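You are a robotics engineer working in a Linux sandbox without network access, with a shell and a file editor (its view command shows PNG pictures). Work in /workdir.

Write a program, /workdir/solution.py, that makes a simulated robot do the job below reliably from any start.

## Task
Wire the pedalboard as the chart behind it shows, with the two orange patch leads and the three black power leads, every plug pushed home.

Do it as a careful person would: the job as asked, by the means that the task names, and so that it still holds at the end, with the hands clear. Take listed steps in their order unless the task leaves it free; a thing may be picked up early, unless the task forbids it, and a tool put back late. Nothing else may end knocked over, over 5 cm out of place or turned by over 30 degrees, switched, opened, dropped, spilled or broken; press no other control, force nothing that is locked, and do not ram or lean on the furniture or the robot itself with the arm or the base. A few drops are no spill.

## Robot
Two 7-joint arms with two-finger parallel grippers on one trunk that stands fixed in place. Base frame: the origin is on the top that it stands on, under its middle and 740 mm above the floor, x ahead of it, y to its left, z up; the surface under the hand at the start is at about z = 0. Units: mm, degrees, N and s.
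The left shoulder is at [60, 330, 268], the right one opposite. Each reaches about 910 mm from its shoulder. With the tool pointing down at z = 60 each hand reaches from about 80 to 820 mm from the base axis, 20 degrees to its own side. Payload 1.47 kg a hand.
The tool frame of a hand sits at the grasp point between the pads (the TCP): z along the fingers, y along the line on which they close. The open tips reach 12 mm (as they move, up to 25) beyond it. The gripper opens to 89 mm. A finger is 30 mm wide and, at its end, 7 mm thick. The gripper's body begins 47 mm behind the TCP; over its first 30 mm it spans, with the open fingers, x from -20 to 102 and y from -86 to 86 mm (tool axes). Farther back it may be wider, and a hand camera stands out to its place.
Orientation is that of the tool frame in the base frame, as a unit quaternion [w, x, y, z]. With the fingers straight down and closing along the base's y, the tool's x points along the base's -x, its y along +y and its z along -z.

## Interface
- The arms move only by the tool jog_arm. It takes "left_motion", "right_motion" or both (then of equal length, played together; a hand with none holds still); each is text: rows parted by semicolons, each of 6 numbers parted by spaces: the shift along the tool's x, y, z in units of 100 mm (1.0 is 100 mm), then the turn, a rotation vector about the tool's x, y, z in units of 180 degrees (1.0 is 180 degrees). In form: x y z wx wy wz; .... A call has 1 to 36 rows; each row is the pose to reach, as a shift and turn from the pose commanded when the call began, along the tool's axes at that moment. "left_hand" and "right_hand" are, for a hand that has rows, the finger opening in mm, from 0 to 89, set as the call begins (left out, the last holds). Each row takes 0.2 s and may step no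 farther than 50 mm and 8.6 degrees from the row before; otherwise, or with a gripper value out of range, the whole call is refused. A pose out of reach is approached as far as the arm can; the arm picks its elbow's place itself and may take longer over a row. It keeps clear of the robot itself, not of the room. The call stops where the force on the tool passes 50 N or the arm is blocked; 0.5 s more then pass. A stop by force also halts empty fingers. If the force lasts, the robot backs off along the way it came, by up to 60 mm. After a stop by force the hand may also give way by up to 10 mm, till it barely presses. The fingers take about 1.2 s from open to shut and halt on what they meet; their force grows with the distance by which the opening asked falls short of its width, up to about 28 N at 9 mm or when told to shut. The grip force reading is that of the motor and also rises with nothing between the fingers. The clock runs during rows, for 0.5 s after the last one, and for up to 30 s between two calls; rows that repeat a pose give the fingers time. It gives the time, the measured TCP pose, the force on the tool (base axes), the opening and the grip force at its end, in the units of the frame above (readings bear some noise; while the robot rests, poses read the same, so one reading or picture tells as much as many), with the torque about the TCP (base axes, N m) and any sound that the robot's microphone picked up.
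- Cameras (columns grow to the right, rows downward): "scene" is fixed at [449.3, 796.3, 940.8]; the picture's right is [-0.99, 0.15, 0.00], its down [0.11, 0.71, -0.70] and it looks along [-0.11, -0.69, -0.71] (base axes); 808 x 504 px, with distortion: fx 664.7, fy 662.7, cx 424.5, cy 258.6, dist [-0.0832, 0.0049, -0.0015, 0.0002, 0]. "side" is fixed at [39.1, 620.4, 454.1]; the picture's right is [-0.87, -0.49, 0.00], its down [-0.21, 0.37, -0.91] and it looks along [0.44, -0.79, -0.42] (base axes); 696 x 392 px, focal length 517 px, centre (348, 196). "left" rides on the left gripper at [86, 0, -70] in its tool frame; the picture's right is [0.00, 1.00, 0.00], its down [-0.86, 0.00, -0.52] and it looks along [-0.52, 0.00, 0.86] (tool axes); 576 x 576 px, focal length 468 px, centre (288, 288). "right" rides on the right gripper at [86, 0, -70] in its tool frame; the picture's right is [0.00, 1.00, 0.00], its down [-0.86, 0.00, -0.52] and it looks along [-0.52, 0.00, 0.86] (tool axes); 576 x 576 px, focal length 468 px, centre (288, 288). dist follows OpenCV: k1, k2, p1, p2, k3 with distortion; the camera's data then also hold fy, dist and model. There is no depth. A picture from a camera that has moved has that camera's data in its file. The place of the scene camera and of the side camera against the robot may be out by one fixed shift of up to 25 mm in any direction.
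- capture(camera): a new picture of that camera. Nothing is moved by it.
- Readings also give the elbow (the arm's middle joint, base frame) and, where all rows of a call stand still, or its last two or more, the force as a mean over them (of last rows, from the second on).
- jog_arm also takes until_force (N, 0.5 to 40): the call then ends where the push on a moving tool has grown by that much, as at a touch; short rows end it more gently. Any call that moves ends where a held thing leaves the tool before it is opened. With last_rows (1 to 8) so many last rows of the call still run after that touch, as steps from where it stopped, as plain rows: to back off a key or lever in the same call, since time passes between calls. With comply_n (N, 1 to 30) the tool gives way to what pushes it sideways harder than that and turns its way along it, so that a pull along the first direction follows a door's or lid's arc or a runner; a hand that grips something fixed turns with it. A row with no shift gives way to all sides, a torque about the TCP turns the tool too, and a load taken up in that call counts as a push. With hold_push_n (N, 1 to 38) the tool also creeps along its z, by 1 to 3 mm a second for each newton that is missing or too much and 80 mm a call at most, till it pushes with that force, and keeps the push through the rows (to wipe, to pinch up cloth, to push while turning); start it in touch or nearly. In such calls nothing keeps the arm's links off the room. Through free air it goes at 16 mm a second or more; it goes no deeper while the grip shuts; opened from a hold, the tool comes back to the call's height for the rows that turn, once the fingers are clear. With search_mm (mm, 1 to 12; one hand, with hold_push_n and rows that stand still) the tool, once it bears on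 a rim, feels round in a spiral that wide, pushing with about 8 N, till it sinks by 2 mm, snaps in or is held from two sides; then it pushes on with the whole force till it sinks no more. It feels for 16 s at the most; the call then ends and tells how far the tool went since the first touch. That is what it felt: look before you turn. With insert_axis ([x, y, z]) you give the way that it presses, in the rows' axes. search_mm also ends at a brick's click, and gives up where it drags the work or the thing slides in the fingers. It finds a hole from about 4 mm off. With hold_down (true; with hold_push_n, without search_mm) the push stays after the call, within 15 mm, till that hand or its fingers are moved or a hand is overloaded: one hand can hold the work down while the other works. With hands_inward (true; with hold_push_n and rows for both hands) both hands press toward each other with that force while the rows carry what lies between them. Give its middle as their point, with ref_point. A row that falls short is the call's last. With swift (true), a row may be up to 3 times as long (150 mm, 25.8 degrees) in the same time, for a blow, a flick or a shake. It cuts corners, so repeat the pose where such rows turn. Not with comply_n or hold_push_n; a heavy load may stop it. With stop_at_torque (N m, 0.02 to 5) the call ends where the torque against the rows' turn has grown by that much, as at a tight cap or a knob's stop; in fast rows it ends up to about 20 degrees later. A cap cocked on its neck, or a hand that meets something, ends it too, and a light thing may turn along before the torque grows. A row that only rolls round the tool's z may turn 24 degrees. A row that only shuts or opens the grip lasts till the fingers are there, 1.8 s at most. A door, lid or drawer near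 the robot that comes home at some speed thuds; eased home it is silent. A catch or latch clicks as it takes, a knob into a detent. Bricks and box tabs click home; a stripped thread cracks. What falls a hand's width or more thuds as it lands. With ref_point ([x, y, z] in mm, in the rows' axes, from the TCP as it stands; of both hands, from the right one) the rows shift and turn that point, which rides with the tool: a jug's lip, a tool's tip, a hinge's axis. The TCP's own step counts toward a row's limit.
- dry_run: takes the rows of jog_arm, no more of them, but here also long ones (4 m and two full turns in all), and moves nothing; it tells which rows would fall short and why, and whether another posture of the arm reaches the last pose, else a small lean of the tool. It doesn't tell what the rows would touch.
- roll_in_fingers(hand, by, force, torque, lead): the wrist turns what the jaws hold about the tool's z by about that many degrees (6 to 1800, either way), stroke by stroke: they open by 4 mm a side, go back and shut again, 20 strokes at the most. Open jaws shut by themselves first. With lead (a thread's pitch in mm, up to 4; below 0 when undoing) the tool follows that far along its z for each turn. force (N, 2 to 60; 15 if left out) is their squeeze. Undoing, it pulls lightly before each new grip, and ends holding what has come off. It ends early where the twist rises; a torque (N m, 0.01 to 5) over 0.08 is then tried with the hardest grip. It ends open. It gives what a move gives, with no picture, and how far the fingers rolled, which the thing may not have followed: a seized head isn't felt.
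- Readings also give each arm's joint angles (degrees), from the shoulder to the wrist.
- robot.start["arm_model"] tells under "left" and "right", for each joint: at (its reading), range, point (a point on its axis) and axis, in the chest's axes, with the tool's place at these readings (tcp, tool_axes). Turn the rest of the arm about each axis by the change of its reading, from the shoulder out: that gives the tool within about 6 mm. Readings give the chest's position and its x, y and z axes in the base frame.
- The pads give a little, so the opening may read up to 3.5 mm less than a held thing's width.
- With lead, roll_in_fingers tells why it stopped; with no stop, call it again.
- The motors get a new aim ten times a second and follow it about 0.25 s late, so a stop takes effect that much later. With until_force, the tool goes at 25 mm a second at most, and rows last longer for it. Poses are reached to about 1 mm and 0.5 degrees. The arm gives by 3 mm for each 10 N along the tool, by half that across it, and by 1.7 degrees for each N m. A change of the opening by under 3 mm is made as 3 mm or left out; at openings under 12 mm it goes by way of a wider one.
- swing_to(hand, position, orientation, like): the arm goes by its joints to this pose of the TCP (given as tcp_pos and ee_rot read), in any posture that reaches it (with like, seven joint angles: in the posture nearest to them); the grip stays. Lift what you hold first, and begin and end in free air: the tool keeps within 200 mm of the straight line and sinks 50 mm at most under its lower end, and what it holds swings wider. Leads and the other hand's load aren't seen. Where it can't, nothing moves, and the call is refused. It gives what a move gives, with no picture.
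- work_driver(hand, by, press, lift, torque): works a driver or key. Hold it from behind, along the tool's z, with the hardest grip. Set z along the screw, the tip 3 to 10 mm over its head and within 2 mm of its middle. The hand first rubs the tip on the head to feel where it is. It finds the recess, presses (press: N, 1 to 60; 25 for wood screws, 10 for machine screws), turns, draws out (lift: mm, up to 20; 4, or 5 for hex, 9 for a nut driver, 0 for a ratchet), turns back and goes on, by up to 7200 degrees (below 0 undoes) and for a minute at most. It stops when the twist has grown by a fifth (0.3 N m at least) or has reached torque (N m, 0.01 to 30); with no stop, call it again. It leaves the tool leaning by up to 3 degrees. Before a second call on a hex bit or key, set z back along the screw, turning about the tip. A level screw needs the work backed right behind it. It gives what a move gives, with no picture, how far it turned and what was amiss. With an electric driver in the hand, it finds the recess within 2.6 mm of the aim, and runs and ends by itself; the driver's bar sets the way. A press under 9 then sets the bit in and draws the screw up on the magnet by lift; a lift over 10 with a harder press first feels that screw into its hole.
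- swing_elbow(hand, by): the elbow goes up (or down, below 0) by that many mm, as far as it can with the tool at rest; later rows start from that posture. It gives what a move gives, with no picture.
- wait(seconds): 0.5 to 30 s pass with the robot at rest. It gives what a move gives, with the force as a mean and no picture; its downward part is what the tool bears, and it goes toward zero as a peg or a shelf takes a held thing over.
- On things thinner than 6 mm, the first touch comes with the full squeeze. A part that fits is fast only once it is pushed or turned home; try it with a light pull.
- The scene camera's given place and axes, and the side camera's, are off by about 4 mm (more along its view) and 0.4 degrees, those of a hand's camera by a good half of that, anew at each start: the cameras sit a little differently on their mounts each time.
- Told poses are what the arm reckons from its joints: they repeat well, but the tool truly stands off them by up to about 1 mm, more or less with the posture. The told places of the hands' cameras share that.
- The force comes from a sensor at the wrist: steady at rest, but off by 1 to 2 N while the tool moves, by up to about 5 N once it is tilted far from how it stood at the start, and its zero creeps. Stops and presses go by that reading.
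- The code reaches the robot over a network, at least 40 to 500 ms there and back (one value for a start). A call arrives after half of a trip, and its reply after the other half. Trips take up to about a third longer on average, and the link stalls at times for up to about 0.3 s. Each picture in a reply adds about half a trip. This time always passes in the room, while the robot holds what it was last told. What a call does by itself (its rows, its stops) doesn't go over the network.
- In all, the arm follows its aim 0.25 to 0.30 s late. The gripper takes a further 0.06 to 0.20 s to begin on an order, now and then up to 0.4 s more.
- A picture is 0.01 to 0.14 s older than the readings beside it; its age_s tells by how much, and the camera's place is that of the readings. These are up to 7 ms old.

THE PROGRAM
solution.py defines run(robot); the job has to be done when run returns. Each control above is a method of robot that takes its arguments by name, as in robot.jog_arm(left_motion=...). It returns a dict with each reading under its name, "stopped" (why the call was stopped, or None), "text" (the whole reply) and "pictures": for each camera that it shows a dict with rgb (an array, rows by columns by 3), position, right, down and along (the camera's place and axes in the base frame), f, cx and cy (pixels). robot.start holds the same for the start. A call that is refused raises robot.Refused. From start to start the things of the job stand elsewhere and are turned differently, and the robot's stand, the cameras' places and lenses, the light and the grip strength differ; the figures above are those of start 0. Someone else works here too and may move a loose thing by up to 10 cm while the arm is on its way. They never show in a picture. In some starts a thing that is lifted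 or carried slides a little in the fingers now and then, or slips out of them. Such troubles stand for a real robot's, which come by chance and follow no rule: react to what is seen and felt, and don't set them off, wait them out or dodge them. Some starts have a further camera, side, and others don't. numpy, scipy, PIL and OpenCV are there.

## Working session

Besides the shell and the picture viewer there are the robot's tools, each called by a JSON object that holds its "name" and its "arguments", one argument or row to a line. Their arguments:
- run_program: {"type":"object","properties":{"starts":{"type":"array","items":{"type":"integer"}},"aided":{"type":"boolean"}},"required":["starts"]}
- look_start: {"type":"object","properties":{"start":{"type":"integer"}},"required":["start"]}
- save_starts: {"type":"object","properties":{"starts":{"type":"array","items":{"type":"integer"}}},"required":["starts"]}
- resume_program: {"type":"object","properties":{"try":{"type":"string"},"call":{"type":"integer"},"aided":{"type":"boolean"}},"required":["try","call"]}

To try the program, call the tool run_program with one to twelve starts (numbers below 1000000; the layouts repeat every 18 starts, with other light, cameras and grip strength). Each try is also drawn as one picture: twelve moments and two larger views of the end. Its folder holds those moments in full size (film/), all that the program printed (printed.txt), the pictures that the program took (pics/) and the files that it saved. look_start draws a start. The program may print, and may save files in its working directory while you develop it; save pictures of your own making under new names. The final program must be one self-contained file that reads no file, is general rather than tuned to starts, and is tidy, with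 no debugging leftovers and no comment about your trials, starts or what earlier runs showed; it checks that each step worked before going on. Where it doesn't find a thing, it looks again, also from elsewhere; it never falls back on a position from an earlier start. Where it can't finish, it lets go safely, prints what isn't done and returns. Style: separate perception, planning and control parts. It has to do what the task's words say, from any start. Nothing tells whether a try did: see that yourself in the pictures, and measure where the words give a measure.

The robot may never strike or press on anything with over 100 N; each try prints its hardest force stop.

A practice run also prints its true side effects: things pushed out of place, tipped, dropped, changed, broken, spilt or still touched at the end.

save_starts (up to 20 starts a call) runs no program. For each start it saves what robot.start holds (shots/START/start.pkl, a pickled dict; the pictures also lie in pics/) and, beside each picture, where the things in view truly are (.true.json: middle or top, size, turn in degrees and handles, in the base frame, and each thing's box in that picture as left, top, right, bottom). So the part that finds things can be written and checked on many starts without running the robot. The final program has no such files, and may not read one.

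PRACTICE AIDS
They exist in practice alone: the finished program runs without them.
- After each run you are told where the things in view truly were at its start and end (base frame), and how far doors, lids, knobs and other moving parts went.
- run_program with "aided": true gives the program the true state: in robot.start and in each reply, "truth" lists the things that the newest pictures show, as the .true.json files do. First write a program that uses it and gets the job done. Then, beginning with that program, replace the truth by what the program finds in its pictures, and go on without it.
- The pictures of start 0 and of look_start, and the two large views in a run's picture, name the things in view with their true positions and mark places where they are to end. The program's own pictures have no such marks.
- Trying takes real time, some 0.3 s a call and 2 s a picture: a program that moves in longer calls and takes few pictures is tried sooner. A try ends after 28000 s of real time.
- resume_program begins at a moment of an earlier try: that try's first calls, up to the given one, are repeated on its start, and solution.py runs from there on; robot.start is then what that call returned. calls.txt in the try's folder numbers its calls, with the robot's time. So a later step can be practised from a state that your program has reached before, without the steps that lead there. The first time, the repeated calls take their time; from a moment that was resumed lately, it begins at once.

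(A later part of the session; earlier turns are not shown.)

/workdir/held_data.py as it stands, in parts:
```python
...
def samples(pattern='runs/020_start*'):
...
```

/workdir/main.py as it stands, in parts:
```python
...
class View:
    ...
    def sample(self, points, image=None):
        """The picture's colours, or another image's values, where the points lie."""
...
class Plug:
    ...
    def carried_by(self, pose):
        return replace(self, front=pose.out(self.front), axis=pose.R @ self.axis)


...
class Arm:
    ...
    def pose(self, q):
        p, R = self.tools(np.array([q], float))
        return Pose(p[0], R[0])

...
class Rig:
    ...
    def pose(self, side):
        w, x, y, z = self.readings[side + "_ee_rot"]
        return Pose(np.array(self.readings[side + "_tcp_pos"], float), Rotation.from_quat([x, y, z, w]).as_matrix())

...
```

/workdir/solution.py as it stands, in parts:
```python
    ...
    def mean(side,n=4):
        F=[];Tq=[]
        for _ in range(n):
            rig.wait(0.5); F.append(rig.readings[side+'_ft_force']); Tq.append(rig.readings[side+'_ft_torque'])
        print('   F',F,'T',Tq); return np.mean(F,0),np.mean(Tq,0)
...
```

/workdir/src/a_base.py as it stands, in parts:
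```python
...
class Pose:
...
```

{"name": "resume_program", "arguments": {
  "try": "020_start21",
  "call": 83,
  "aided": true
}}

```text
start 21: the program ran to its end; ended at 286 s after 94 calls; force stops 0; side effects: pb patch1 b is still touched; picture: runs/021_start21/film.png
truly, at the start (base frame, mm): orange patch lead middle [252.0, -238.0, 3.0]; orange patch plug middle [169.0, -177.0, 7.0], turned -106.0 degrees; orange patch plug middle [160.0, -212.0, 7.0], turned -106.0 degrees; orange patch lead middle [438.0, -382.0, 3.0]; orange patch plug middle [337.0, -394.0, 7.0], turned -73.0 degrees; orange patch plug middle [348.0, -428.0, 7.0], turned -73.0 degrees; black power lead middle [354.0, 117.0, 3.0]; black power plug middle [249.0, 136.0, 6.0], turned -90.0 degrees; black power plug middle [249.0, 100.0, 6.0], turned -90.0 degrees; black power lead middle [525.0, 227.0, 3.0]; black power plug middle [419.0, 226.0, 6.0], turned -80.0 degrees; black power plug middle [425.0, 191.0, 6.0], turned -80.0 degrees; black power lead middle [295.0, 200.0, 3.0]; black power plug middle [224.0, 280.0, 6.0], turned -129.0 degrees; black power plug middle [202.0, 252.0, 6.0], turned -129.0 degrees; wiring chart middle [635.0, -131.0, 133.0], turned -93.0 degrees
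truly, at the end (base frame, mm): orange patch lead middle [252.0, -238.0, 3.0]; orange patch plug middle [169.0, -177.0, 7.0], turned -106.0 degrees; orange patch plug middle [160.0, -212.0, 7.0], turned -106.0 degrees; orange patch lead middle [372.0, -150.0, 168.0]; orange patch plug middle [398.0, -158.0, 72.0], turned 31.0 degrees; orange patch plug middle [412.0, -107.0, 107.0], turned -174.0 degrees; black power lead middle [354.0, 117.0, 3.0]; black power plug middle [249.0, 136.0, 6.0], turned -90.0 degrees; black power plug middle [249.0, 100.0, 6.0], turned -90.0 degrees; black power lead middle [525.0, 227.0, 3.0]; black power plug middle [419.0, 226.0, 6.0], turned -80.0 degrees; black power plug middle [425.0, 191.0, 6.0], turned -80.0 degrees; black power lead middle [295.0, 200.0, 3.0]; black power plug middle [224.0, 280.0, 6.0], turned -129.0 degrees; black power plug middle [202.0, 252.0, 6.0], turned -129.0 degrees; wiring chart middle [635.0, -131.0, 133.0], turned -93.0 degrees
truly, parts that move: white shipping box lid flap turns from 90 (shut) to 0 (open) degrees: 0 at the start, 0 to 0 on the way, 0 at the end
 [0.04, 0.0, -0.01]), 'right': ([-12.6, -4.2, 31.3], [0.29, 0.4, 0.17])}
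220 s:   [pushed] left in-hand error [ 0.9  0.5 -2.2] tilt 5 vs 0 opening 14.0
220 s:   [pushed] right in-hand error [ 0.8  0.7 -0.7] tilt 1 vs 1 opening 14.0
away {'left': ([0.1, -0.6, -1.4], [0.02, -0.01, -0.01]), 'right': ([0.2, -0.1, 0.1], [0.0, 0.01, 0.0])}
232 s:   [away] left in-hand error [ 1.   0.4 -2.3] tilt 5 vs 0 opening 14.0
slid {'left': ([0.1, -0.6, -1.4], [0.02, 0.0, 0.0]), 'right': ([0.3, -0.1, -0.1], [0.02, 0.04, 0.02])}
239 s:   [slid] left in-hand error [ 0.4  0.4 -1.5] tilt 5 vs 0 opening 14.0
   F [[0.4, -0.6, -1.4], [0.4, -0.6, -1.5], [0.5, -0.7, -1.4], [0.3, -0.7, -1.4]] T [[0.0, 0.05, -0.03], [0.0, 0.04, -0.03], [0.02, 0.05, -0.03], [0.02, 0.02, -0.02]]
249 s:     touch/run: stopped in row 10 (left hand): the force on the tool changed by as much as was asked; the  heard None
   F [[0.2, -0.5, -1.1], [-0.1, -0.6, -1.1], [0.0, -0.4, -1.0], [0.1, -0.6, -1.0]] T [[0.02, 0.01, -0.01], [0.04, -0.01, 0.0], [0.02, -0.01, -0.01], [0.04, 0.01, -0.01]]
touch left F [-0.4  0.1  0.4] felt - believed [171.   41.5   1.4] stopped in row 10 (left hand):
254 s:   [touch] left in-hand error [ 0.6  0.9 -1.6] tilt 5 vs 0 opening 14.0
   F [[0.1, -0.8, -1.2], [0.2, -0.8, -1.4], [0.2, -0.7, -1.3], [0.3, -0.7, -1.3]] T [[0.06, 0.0, -0.01], [0.05, 0.0, -0.01], [0.03, 0.01, -0.02], [0.03, 0.01, -0.02]]
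264 s:     touch/run: stopped in row 10 (left hand): the force on the tool changed by as much as was asked; the  heard None
   F [[0.2, -0.8, -1.1], [0.2, -0.6, -1.3], [0.0, -0.7, -1.2], [0.1, -0.8, -1.1]] T [[0.07, 0.02, -0.02], [0.04, 0.04, -0.03], [0.05, 0.0, -0.01], [0.05, 0.01, -0.02]]
touch left F [-0.1  0.   0.1] felt - believed [-59.4  77.6   1.7] stopped in row 10 (left hand):
269 s:   [touch] left in-hand error [ 0.6  1.1 -2. ] tilt 5 vs 0 opening 14.0
   F [[0.3, -0.4, -1.3], [0.2, -0.5, -1.4], [0.2, -0.6, -1.3], [0.1, -0.6, -1.4]] T [[-0.01, 0.03, -0.03], [0.0, 0.01, -0.02], [0.02, 0.02, -0.03], [0.01, 0.01, -0.01]]
280 s:     touch/run: stopped in row 13 (left hand): the force on the tool changed by as much as was asked; the  heard None
   F [[0.2, -0.9, -0.8], [0.1, -0.6, -0.8], [0.3, -0.8, -0.7], [0.2, -0.7, -0.6]] T [[0.04, 0.02, -0.02], [0.01, 0.02, -0.03], [0.04, 0.04, -0.04], [0.04, 0.03, -0.03]]
touch left F [ 0.  -0.2  0.6] felt - believed [-16.2  79.8   1.5] stopped in row 13 (left hand):
285 s:   [touch] left in-hand error [ 1.1  0.4 -2.1] tilt 5 vs 0 opening 14.0
```

```bash
cd /workdir && cut -c1-420 runs/021_start21/printed.txt | head -70
```

```text
[396.9 -79.4  64.2] dict_keys(['left', 'right'])
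{'name': 'orange patch plug', 'centre': [169.0, -177.0, 7.0], 'size': [14.0, 14.0, 76.0], 'yaw': -106.0, 'tilt': 90, 'foot_top_z': [-3.0, 16.0]}
start {'left': ([0.2, -0.3, -1.1], [0.03, 0.02, 0.0]), 'right': ([0.2, -0.1, 0.1], [0.02, 0.01, 0.02])}
158 s:   [start] left in-hand error [ 1.4  0.5 -2. ] tilt 21 vs 16 opening 14.0
158 s:   [start] right in-hand error [0.1 0.6 0.1] tilt 10 vs 10 opening 14.0
level {'left': ([0.0, -0.7, -1.4], [0.01, 0.0, 0.01]), 'right': ([0.4, 0.0, -0.3], [-0.02, 0.03, 0.03])}
162 s:   [level] left in-hand error [ 0.6  0.4 -1.7] tilt 3 vs 2 opening 14.0
162 s:   [level] right in-hand error [ 0.2 -0.5  0.4] tilt 0 vs 0 opening 14.0
carried {'left': ([0.1, -0.7, -1.4], [0.03, 0.0, -0.01]), 'right': ([0.3, 0.0, -0.2], [-0.03, 0.02, 0.02])}
169 s:   [carried] left in-hand error [ 1.   0.4 -2.3] tilt 5 vs 0 opening 14.0
169 s:   [carried] right in-hand error [ 0.6 -0.1 -0.1] tilt 0 vs 0 opening 14.0
slid {'left': ([0.2, -0.6, -1.4], [0.02, 0.01, -0.01]), 'right': ([0.3, -0.1, -0.6], [0.03, 0.03, 0.01])}
178 s:   [slid] left in-hand error [ 1.   0.4 -2.3] tilt 5 vs 0 opening 14.0
178 s:   [slid] right in-hand error [0.3 0.2 0.4] tilt 0 vs 0 opening 14.0
   F [[0.2, -0.1, -0.5], [0.1, -0.2, -0.4], [0.2, 0.0, -0.4], [0.2, -0.1, -0.4]] T [[0.03, 0.02, 0.02], [0.04, 0.0, 0.01], [0.0, 0.02, 0.01], [0.03, 0.01, 0.02]]
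187 s:     touch/run: stopped in row 9 (right hand): the force on the tool changed by as much as was asked; the  heard None
   F [[0.1, -0.2, 0.1], [0.0, -0.2, 0.2], [0.0, -0.2, 0.0], [0.1, 0.0, 0.1]] T [[0.01, 0.03, 0.02], [0.0, 0.03, 0.01], [0.02, 0.03, 0.01], [-0.01, 0.02, 0.02]]
touch right F [-0.1 -0.1  0.5] felt - believed [-12.  -42.9  -0. ] stopped in row 9 (right hand):
192 s:   [touch] right in-hand error [ 0.6 -0.3 -0.1] tilt 0 vs 0 opening 14.0
   F [[0.1, 0.0, -0.3], [0.1, 0.0, -0.3], [0.2, 0.1, -0.3], [0.2, 0.0, -0.4]] T [[0.01, 0.01, 0.02], [0.0, 0.0, 0.02], [-0.01, 0.02, 0.02], [0.01, 0.01, 0.02]]
203 s:     touch/run: stopped in row 11 (right hand): the force on the tool changed by as much as was asked; the heard None
   F [[0.2, -0.2, 0.1], [0.1, -0.1, 0.1], [0.1, -0.1, 0.2], [0.2, -0.2, 0.2]] T [[0.01, 0.02, 0.01], [0.01, 0.02, 0.02], [0.0, 0.03, 0.02], [0.01, 0.03, 0.02]]
touch right F [ 0.  -0.2  0.5] felt - believed [-31.3  24.4  -0. ] stopped in row 11 (right hand)
208 s:   [touch] right in-hand error [0.1 0.1 0.2] tilt 0 vs 0 opening 14.0
213 s:     run/<module>: stopped in row 10 (right hand): the force on the tool changed by as much as was asked; the heard None
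descent stopped in row 10 (right hand): the force on the tool changed by as much as was asked; the commanded pose now lies on the row's line, as far along as the tool got [ 0.9  0.  16.9] 212.8
in {'left': ([0.3, -0.5, -1.5], [0.0, 0.02, -0.02]), 'right': ([1.0, -0.3, -2.1], [-0.03, -0.04, 0.0])}
214 s:   [in] left in-hand error [ 1.   0.4 -2.3] tilt 5 vs 0 opening 14.0
214 s:   [in] right in-hand error [ 0.5 -0.2 -0.5] tilt 0 vs 0 opening 14.0
clock: 218.3
left_tcp_pos: [353.4, -27.7, 219.3]
left_ee_rot: [0.16, 0.686, 0.691, -0.159]
left_ft_force: [0.2, -0.6, -1.6]
left_mean force: [0.24, -0.62, -1.56]
left_ft_torque: [0.01, 0.01, -0.02]
left_opening: 14.0
left_grip_force: 25.8
left_joint angles: [16.7, -13.0, 26.8, 136.9, 37.8, 42.0, 108.5]
left_elbow: [34.1, 313.0, 564.0]
right_tcp_pos: [398.8, -169.0, 102.8]
right_ee_rot: [-0.175, 0.687, -0.682, -0.177]
right_ft_force: [-12.6, -4.2, 31.4]
right_mean force: [-9.25, -3.37, 23.98]
right_ft_torque: [0.29, 0.4, 0.17]
right_opening: 14.0
right_grip_force: 26.3
right_joint angles: [0.3, -7.4, 14.0, 150.9, 49.8, 40.5, 63.9]
right_elbow: [73.0, -317.0, 565.1]
right joints allow a turn about the tool's z of: [110.0, -240.0]
chest position: [-0.1, 0.0, 268.1]
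chest axes: [[1.0, 0.0, 0.0004], [0.0, 1.0, -0.0002], [-0.0004, 0.0002, 1.0]]
heard: snap
[ 1.8  0.5 -1.9]
pushed {'left': ([0.3, -0.8, -1.5], [0.04, 0.0, -0.01]), 'right': ([-12.6, -4.2, 31.3], [0.29, 0.4, 0.17])}
220 s:   [pushed] left in-hand error [ 0.9  0.5 -2.2] tilt 5 vs 0 opening 14.0
220 s:   [pushed] right in-hand error [ 0.8  0.7 -0.7] tilt 1 vs 1 opening 14.0
away {'left': ([0.1, -0.6, -1.4], [0.02, -0.01, -0.01]), 'right': ([0.2, -0.1, 0.1], [0.0, 0.01, 0.0])}
232 s:   [away] left in-hand error [ 1.   0.4 -2.3] tilt 5 vs 0 opening 14.0
slid {'left': ([0.1, -0.6, -1.4], [0.02, 0.0, 0.0]), 'right': ([0.3, -0.1, -0.1], [0.02, 0.04, 0.02])}
239 s:   [slid] left in-hand error [ 0.4  0.4 -1.5] tilt 5 vs 0 opening 14.0
   F [[0.4, -0.6, -1.4], [0.4, -0.6, -1.5], [0.5, -0.7, -1.4], [0.3, -0.7, -1.4]] T [[0.0, 0.05, -0.03], [0.0, 0.04, -0.03], [0.02, 0.05, -0.03], [0.02, 0.02, -0.02]]
249 s:     touch/run: stopped in row 10 (left hand): the force on the tool changed by as much as was asked; the  heard None
   F [[0.2, -0.5, -1.1], [-0.1, -0.6, -1.1], [0.0, -0.4, -1.0], [0.1, -0.6, -1.0]] T [[0.02, 0.01, -0.01], [0.04, -0.01, 0.0], [0.02, -0.01, -0.01], [0.04, 0.01, -0.01]]
touch left F [-0.4  0.1  0.4] felt - believed [171.   41.5   1.4] stopped in row 10 (left hand):
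254 s:   [touch] left in-hand error [ 0.6  0.9 -1.6] tilt 5 vs 0 opening 14.0
   F [[0.1, -0.8, -1.2], [0.2, -0.8, -1.4], [0.2, -0.7, -1.3], [0.3, -0.7, -1.3]] T [[0.06, 0.0, -0.01], [0.05, 0.0, -0.01], [0.03, 0.01, -0.02], [0.03, 0.01, -0.02]]
264 s:     touch/run: stopped in row 10 (left hand): the force on the tool changed by as much as was asked; the  heard None
   F [[0.2, -0.8, -1.1], [0.2, -0.6, -1.3], [0.0, -0.7, -1.2], [0.1, -0.8, -1.1]] T [[0.07, 0.02, -0.02], [0.04, 0.04, -0.03], [0.05, 0.0, -0.01], [0.05, 0.01, -0.02]]
touch left F [-0.1  0.   0.1] felt - believed [-59.4  77.6   1.7] stopped in row 10 (left hand):
269 s:   [touch] left in-hand error [ 0.6  1.1 -2. ] tilt 5 vs 0 opening 14.0
```

```bash
cd /workdir && cat > held_fit.py <<'E'
from held_data import *
def strip(v,plug,pose):
    """Picture along the believed plug's near side: rows = mm behind the front, cols = across."""
    p=plug.carried_by(pose); k=p.kind
    across=pose.R[:,1]; near=np.cross(across,p.axis); near*=np.sign(near@(v.camera.p-p.front))
    s=np.arange(-22,k.body+22,0.2); t=np.arange(-11,11.01,0.2)
    P=p.front-s[:,None,None]*p.axis+t[None,:,None]*across+near*0.93*k.radius
    return s,t,v.sample(P)
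if __name__=='__main__':
    S=samples()
    def im(v,plug):
        p,R,_,_=v.hands[v.side]; s,t,c=strip(v,plug,Pose(p,R)); c=(255*(c/255)**0.5).astype(np.uint8)[:,:,::-1].copy()
        for b in (0,plug.kind.body): r=int((b+22)/0.2); c[r,:10]=c[r,-10:]=(0,255,0)
        return np.pad(c,((0,410-len(c)),(0,2),(0,0)))
    rows=[[1,20,28,38,50,57,71,85],[6,8,14,15,33,40,63,93],[53,89,47,58,46,77,82,86]]
    cv2.imwrite('tmp/a.png',np.vstack([np.hstack([im(u,S[i].plug) for i in r for u in (S[i].shut,S[i])]) for r in rows]))
E
python3 held_fit.py
```

```text
(no output)
```

View /workdir/tmp/a.png

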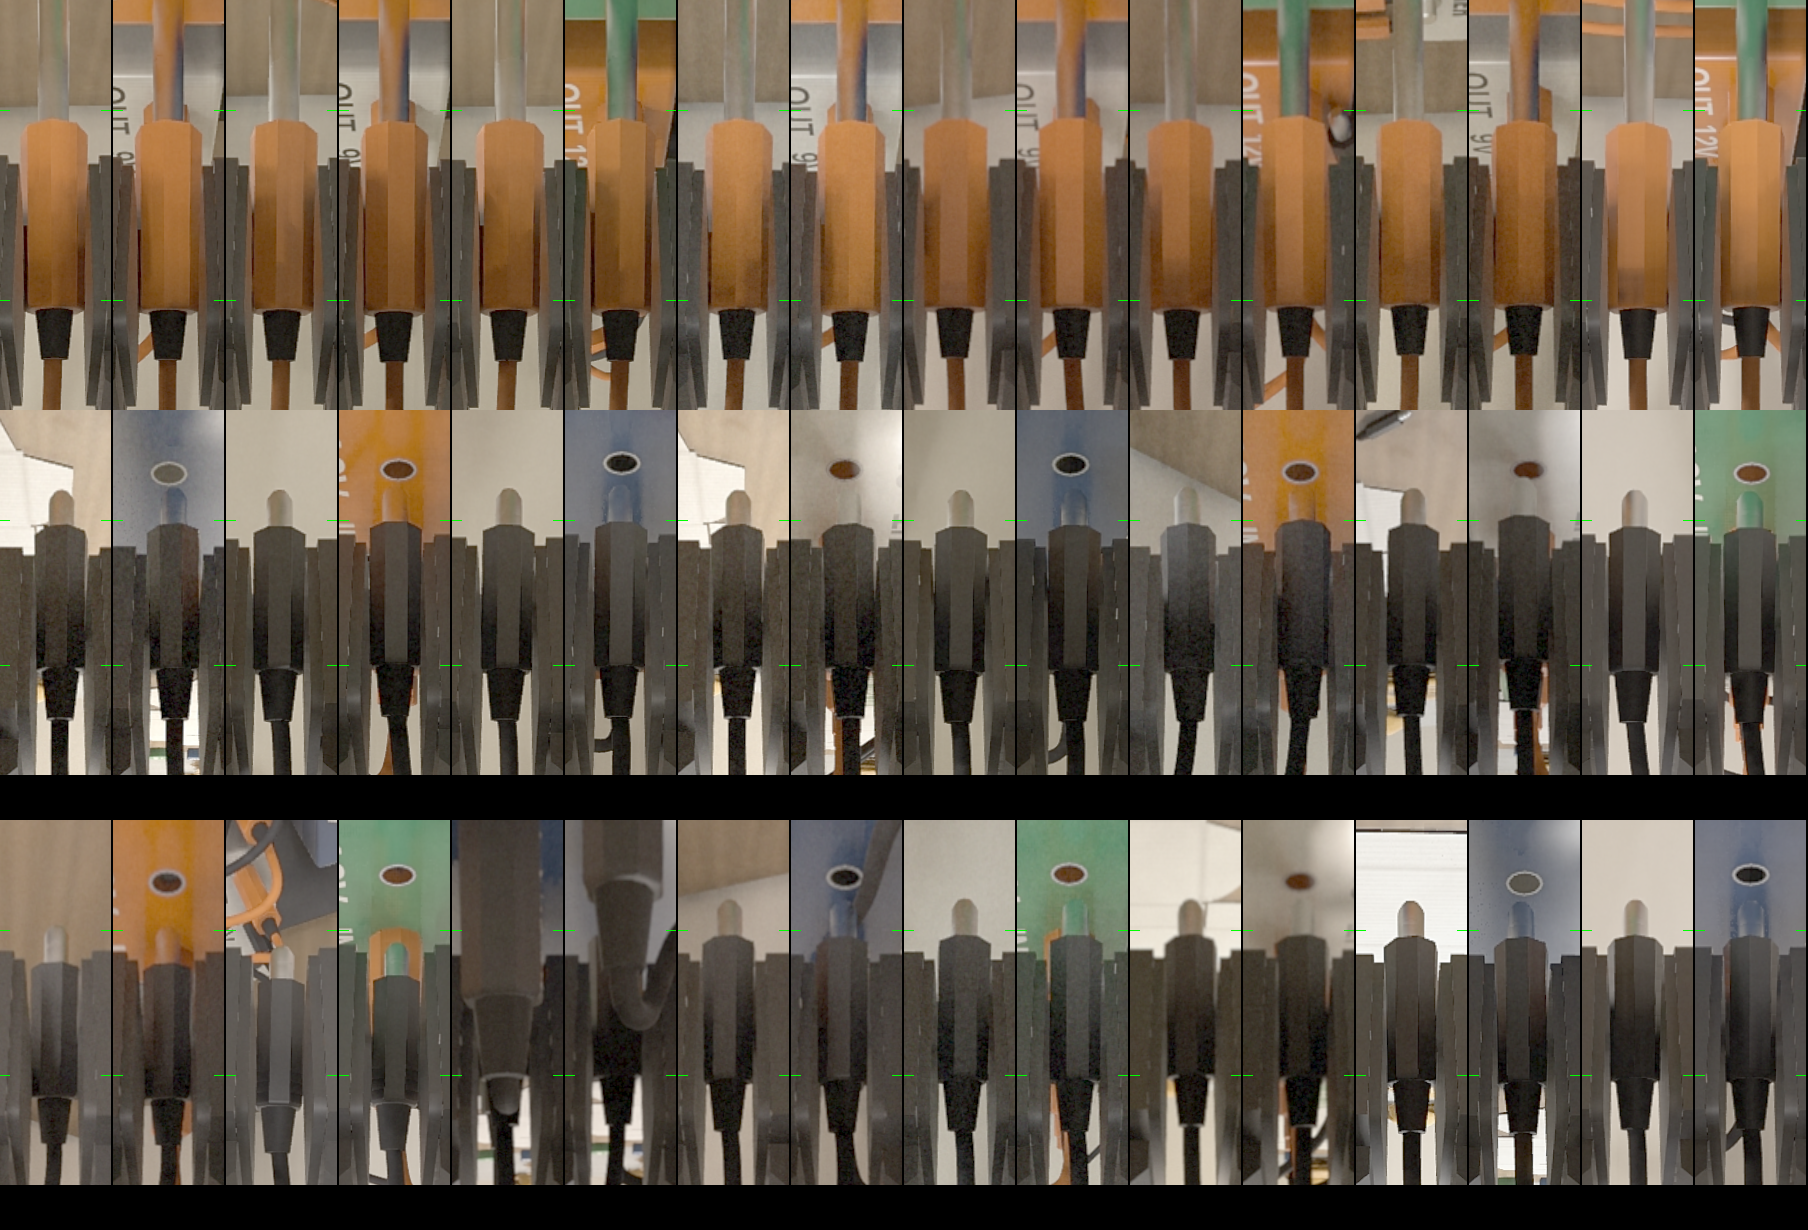

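```bash
cd /workdir && cat > held_len.py <<'E'
from held_fit import *
S=samples()
def edge(s,prof,near,sign,reach=9):
    g=sign*np.gradient(ndimage.gaussian_filter1d(prof,1.5)); g[np.abs(s-near)>reach]=-9; k=np.argmax(g)
    w=np.clip(g[k-4:k+5]-0.4*g[k],0,None); return (w@s[k-4:k+5])/w.sum(),g[k]
for i,v in enumerate(S):
    if v.plug.kind is not PATCH or v.tilt>25: continue
    out=[]
    for u in (v.shut,v):
        p,R,_,_=u.hands[u.side]; s,t,c=strip(u,v.plug,Pose(p,R)); L=np.log(c+10)
        body=np.median(c[(s>8)&(s<25)],0); o=np.log(body[:,0]+10)-np.log(body[:,2]+10); m=t[o>0.7*o.max()].mean()
        mid=np.abs(t-m)<1.6; cm=c[:,mid].mean(1)
        ref=np.median(cm[(s>5)&(s<9)],0); d=np.linalg.norm(cm-ref,axis=1)
        f,_=edge(s,d,1.5,-1,3.5); r,_=edge(s,cm[:,0],39,-1,5); e,_=edge(s,cm[:,0],49,1,5)
        out.append(f'f {f:5.2f} r {r-38:5.2f} e {e-47.5:5.2f} len {r-38-f:5.2f} {e-47.5-f:5.2f} y {m:4.1f}')
    print(i,v.run,v.side[0],'|'.join(out),v.err,v.tilt)
E
python3 held_len.py
```

```text
0 21 r f  1.15 r -0.24 e  0.04 len -1.39 -1.11 y  1.2|f  1.06 r -0.18 e  0.25 len -1.23 -0.81 y  1.8 [ 0.2 -0.1  0.4] 0
1 21 l f  1.70 r  1.50 e  2.09 len -0.20  0.39 y -0.2|f  1.85 r  1.85 e  2.22 len  0.00  0.37 y  0.2 [ 0.1  0.4 -1.4] 5
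4 21 r f  1.47 r  0.07 e  0.11 len -1.40 -1.36 y  0.8|f  0.59 r -0.47 e  3.14 len -1.06  2.55 y  2.3 [1.1 0.4 0.5] 1
5 21 l f  1.46 r  0.62 e  1.34 len -0.84 -0.12 y  0.6|f  1.47 r  0.79 e  1.22 len -0.69 -0.26 y -0.1 [ 0.4  1.2 -0.5] 1
9 21 r f  2.88 r -0.83 e  0.73 len -3.72 -2.15 y  0.5|f  3.21 r -1.66 e  6.34 len -4.87  3.13 y  2.2 [-11.2  -0.5   5.2] 21
10 21 r f  2.88 r -0.83 e  0.73 len -3.72 -2.15 y  0.5|f  2.37 r  1.95 e  4.43 len -0.41  2.06 y  4.1 [-8.   0.3  2.9] 10
11 21 r f  2.88 r -0.83 e  0.73 len -3.72 -2.15 y  0.5|f  3.33 r  4.30 e  4.09 len  0.97  0.77 y  3.0 [-10.1  -0.2   1.3] 10
12 21 r f  0.70 r -0.66 e -0.43 len -1.36 -1.14 y  0.5|f  0.29 r -1.22 e  6.20 len -1.51  5.91 y  2.9 [1.  0.2 0.9] 1
13 21 l f  2.50 r  1.73 e  2.21 len -0.76 -0.29 y  0.5|f  1.46 r  0.98 e  1.40 len -0.48 -0.06 y  0.2 [-0.5  0.2 -0.8] 3
19 22 r f  1.15 r -0.44 e -0.01 len -1.59 -1.16 y -0.4|f  1.13 r -0.26 e  0.27 len -1.39 -0.85 y -0.4 [ 0.  -0.5 -0.1] 0
20 22 l f  1.82 r  1.82 e  2.43 len  0.00  0.61 y  0.0|f  1.92 r  2.14 e  2.68 len  0.22  0.75 y -0.1 [ 2.  -0.5 -2.8] 4
23 22 r f -0.63 r -1.69 e -0.96 len -1.06 -0.33 y  0.9|f -1.26 r -2.49 e -1.86 len -1.24 -0.60 y -0.1 [ 1.2 -0.1  2.7] 1
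24 22 l f  2.67 r  1.87 e  2.43 len -0.81 -0.24 y  0.3|f  3.58 r  2.58 e  3.20 len -1.00 -0.38 y  0.2 [-0.7 -0.  -3.1] 1
27 22 r f  2.79 r  1.96 e  2.52 len -0.83 -0.27 y  0.0|f  0.30 r  2.67 e  3.35 len  2.37  3.05 y  1.3 [-0.3  0.5 -2.7] 1
28 22 l f  1.75 r  1.84 e  2.64 len  0.09  0.89 y  0.6|f  1.59 r  1.84 e  2.38 len  0.26  0.79 y -0.0 [ 1.6  0.1 -3.2] 4
31 22 r f  0.66 r  0.61 e -2.80 len -0.05 -3.46 y -8.4|f  4.66 r -1.94 e -1.37 len -6.59 -6.03 y  0.5 [1.7 0.  1.6] 2
32 22 l f  2.56 r  2.11 e  2.68 len -0.45  0.12 y  0.4|f  3.31 r  2.82 e  3.40 len -0.48  0.10 y  0.1 [ 0.4 -0.  -3. ] 2
37 26 r f  3.11 r  1.92 e  2.03 len -1.18 -1.07 y  0.2|f  3.36 r  2.28 e  2.51 len -1.08 -0.85 y -0.0 [-0.4  0.1 -1.8] 1
38 26 l f  1.69 r  1.62 e  2.31 len -0.07  0.62 y  1.0|f  1.89 r  1.96 e  2.59 len  0.06  0.69 y  0.9 [ 0.9 -0.3 -2.4] 3
41 26 r f  0.72 r -0.20 e -0.07 len -0.92 -0.79 y -0.6|f  4.61 r  0.05 e  2.13 len -4.55 -2.48 y  0.3 [ 1.3  0.2 -1.4] 1
42 26 l f  1.42 r  0.78 e  1.50 len -0.64  0.08 y  2.5|f  0.78 r  0.18 e  0.76 len -0.60 -0.02 y -0.3 [ 1.3 -0.4 -0.5] 1
49 31 r f  2.86 r  1.84 e  2.06 len -1.02 -0.79 y  0.6|f  1.83 r  1.02 e  1.21 len -0.81 -0.62 y  0.6 [-1.4 -0.8 -0.6] 2
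50 31 l f  1.64 r  1.37 e  1.87 len -0.27  0.23 y -0.5|f  1.49 r  1.30 e  2.03 len -0.20  0.54 y -0.5 [ 2.3 -0.2 -2.4] 3
56 31 r f  0.92 r -0.28 e  0.04 len -1.21 -0.88 y -0.6|f  4.03 r -0.06 e  0.19 len -4.09 -3.84 y  0.9 [-0.7 -0.2  1.6] 1
57 31 l f  1.88 r  1.75 e  2.26 len -0.12  0.39 y -0.3|f  1.09 r  1.16 e  1.68 len  0.07  0.59 y -0.8 [ 2.   0.5 -2.3] 3
70 35 r f  1.22 r -0.54 e -0.45 len -1.76 -1.67 y  0.9|f  1.31 r -0.27 e -0.16 len -1.59 -1.47 y  0.7 [0.9 0.5 0.1] 1
71 35 l f  1.81 r  0.81 e  1.33 len -1.00 -0.48 y -0.1|f  1.91 r  0.90 e  1.42 len -1.01 -0.49 y  0.2 [-0.5 -0.4 -0.5] 1
74 35 r f  3.86 r  2.75 e  2.69 len -1.11 -1.17 y  1.5|f -1.74 r  2.94 e  3.05 len  4.68  4.79 y  0.7 [-0.1 -0.1 -2.4] 2
75 35 l f  1.52 r  0.52 e  1.09 len -1.00 -0.43 y -0.6|f  2.18 r  1.26 e  1.57 len -0.92 -0.60 y -0.0 [-1.  -0.5 -0.4] 1
80 42 r f  2.43 r  0.81 e  1.06 len -1.62 -1.37 y  0.5|f  1.99 r  0.60 e  1.01 len -1.39 -0.98 y  0.8 [-0.6  0.  -0.4] 0
81 42 l f  0.58 r -0.37 e  0.05 len -0.95 -0.53 y -0.1|f  1.18 r  0.23 e  0.70 len -0.95 -0.48 y  1.0 [ 0.5  0.1 -0.5] 1
84 42 r f  0.92 r -0.59 e -0.32 len -1.52 -1.24 y -0.1|f  2.94 r -0.40 e -0.01 len -3.34 -2.95 y -0.2 [-0.8  0.2  0.8] 0
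85 42 l f  2.28 r  1.60 e  2.04 len -0.69 -0.24 y -0.0|f  1.74 r  1.23 e  1.75 len -0.51  0.01 y  0.5 [ 1.8  0.4 -2.3] 1
```

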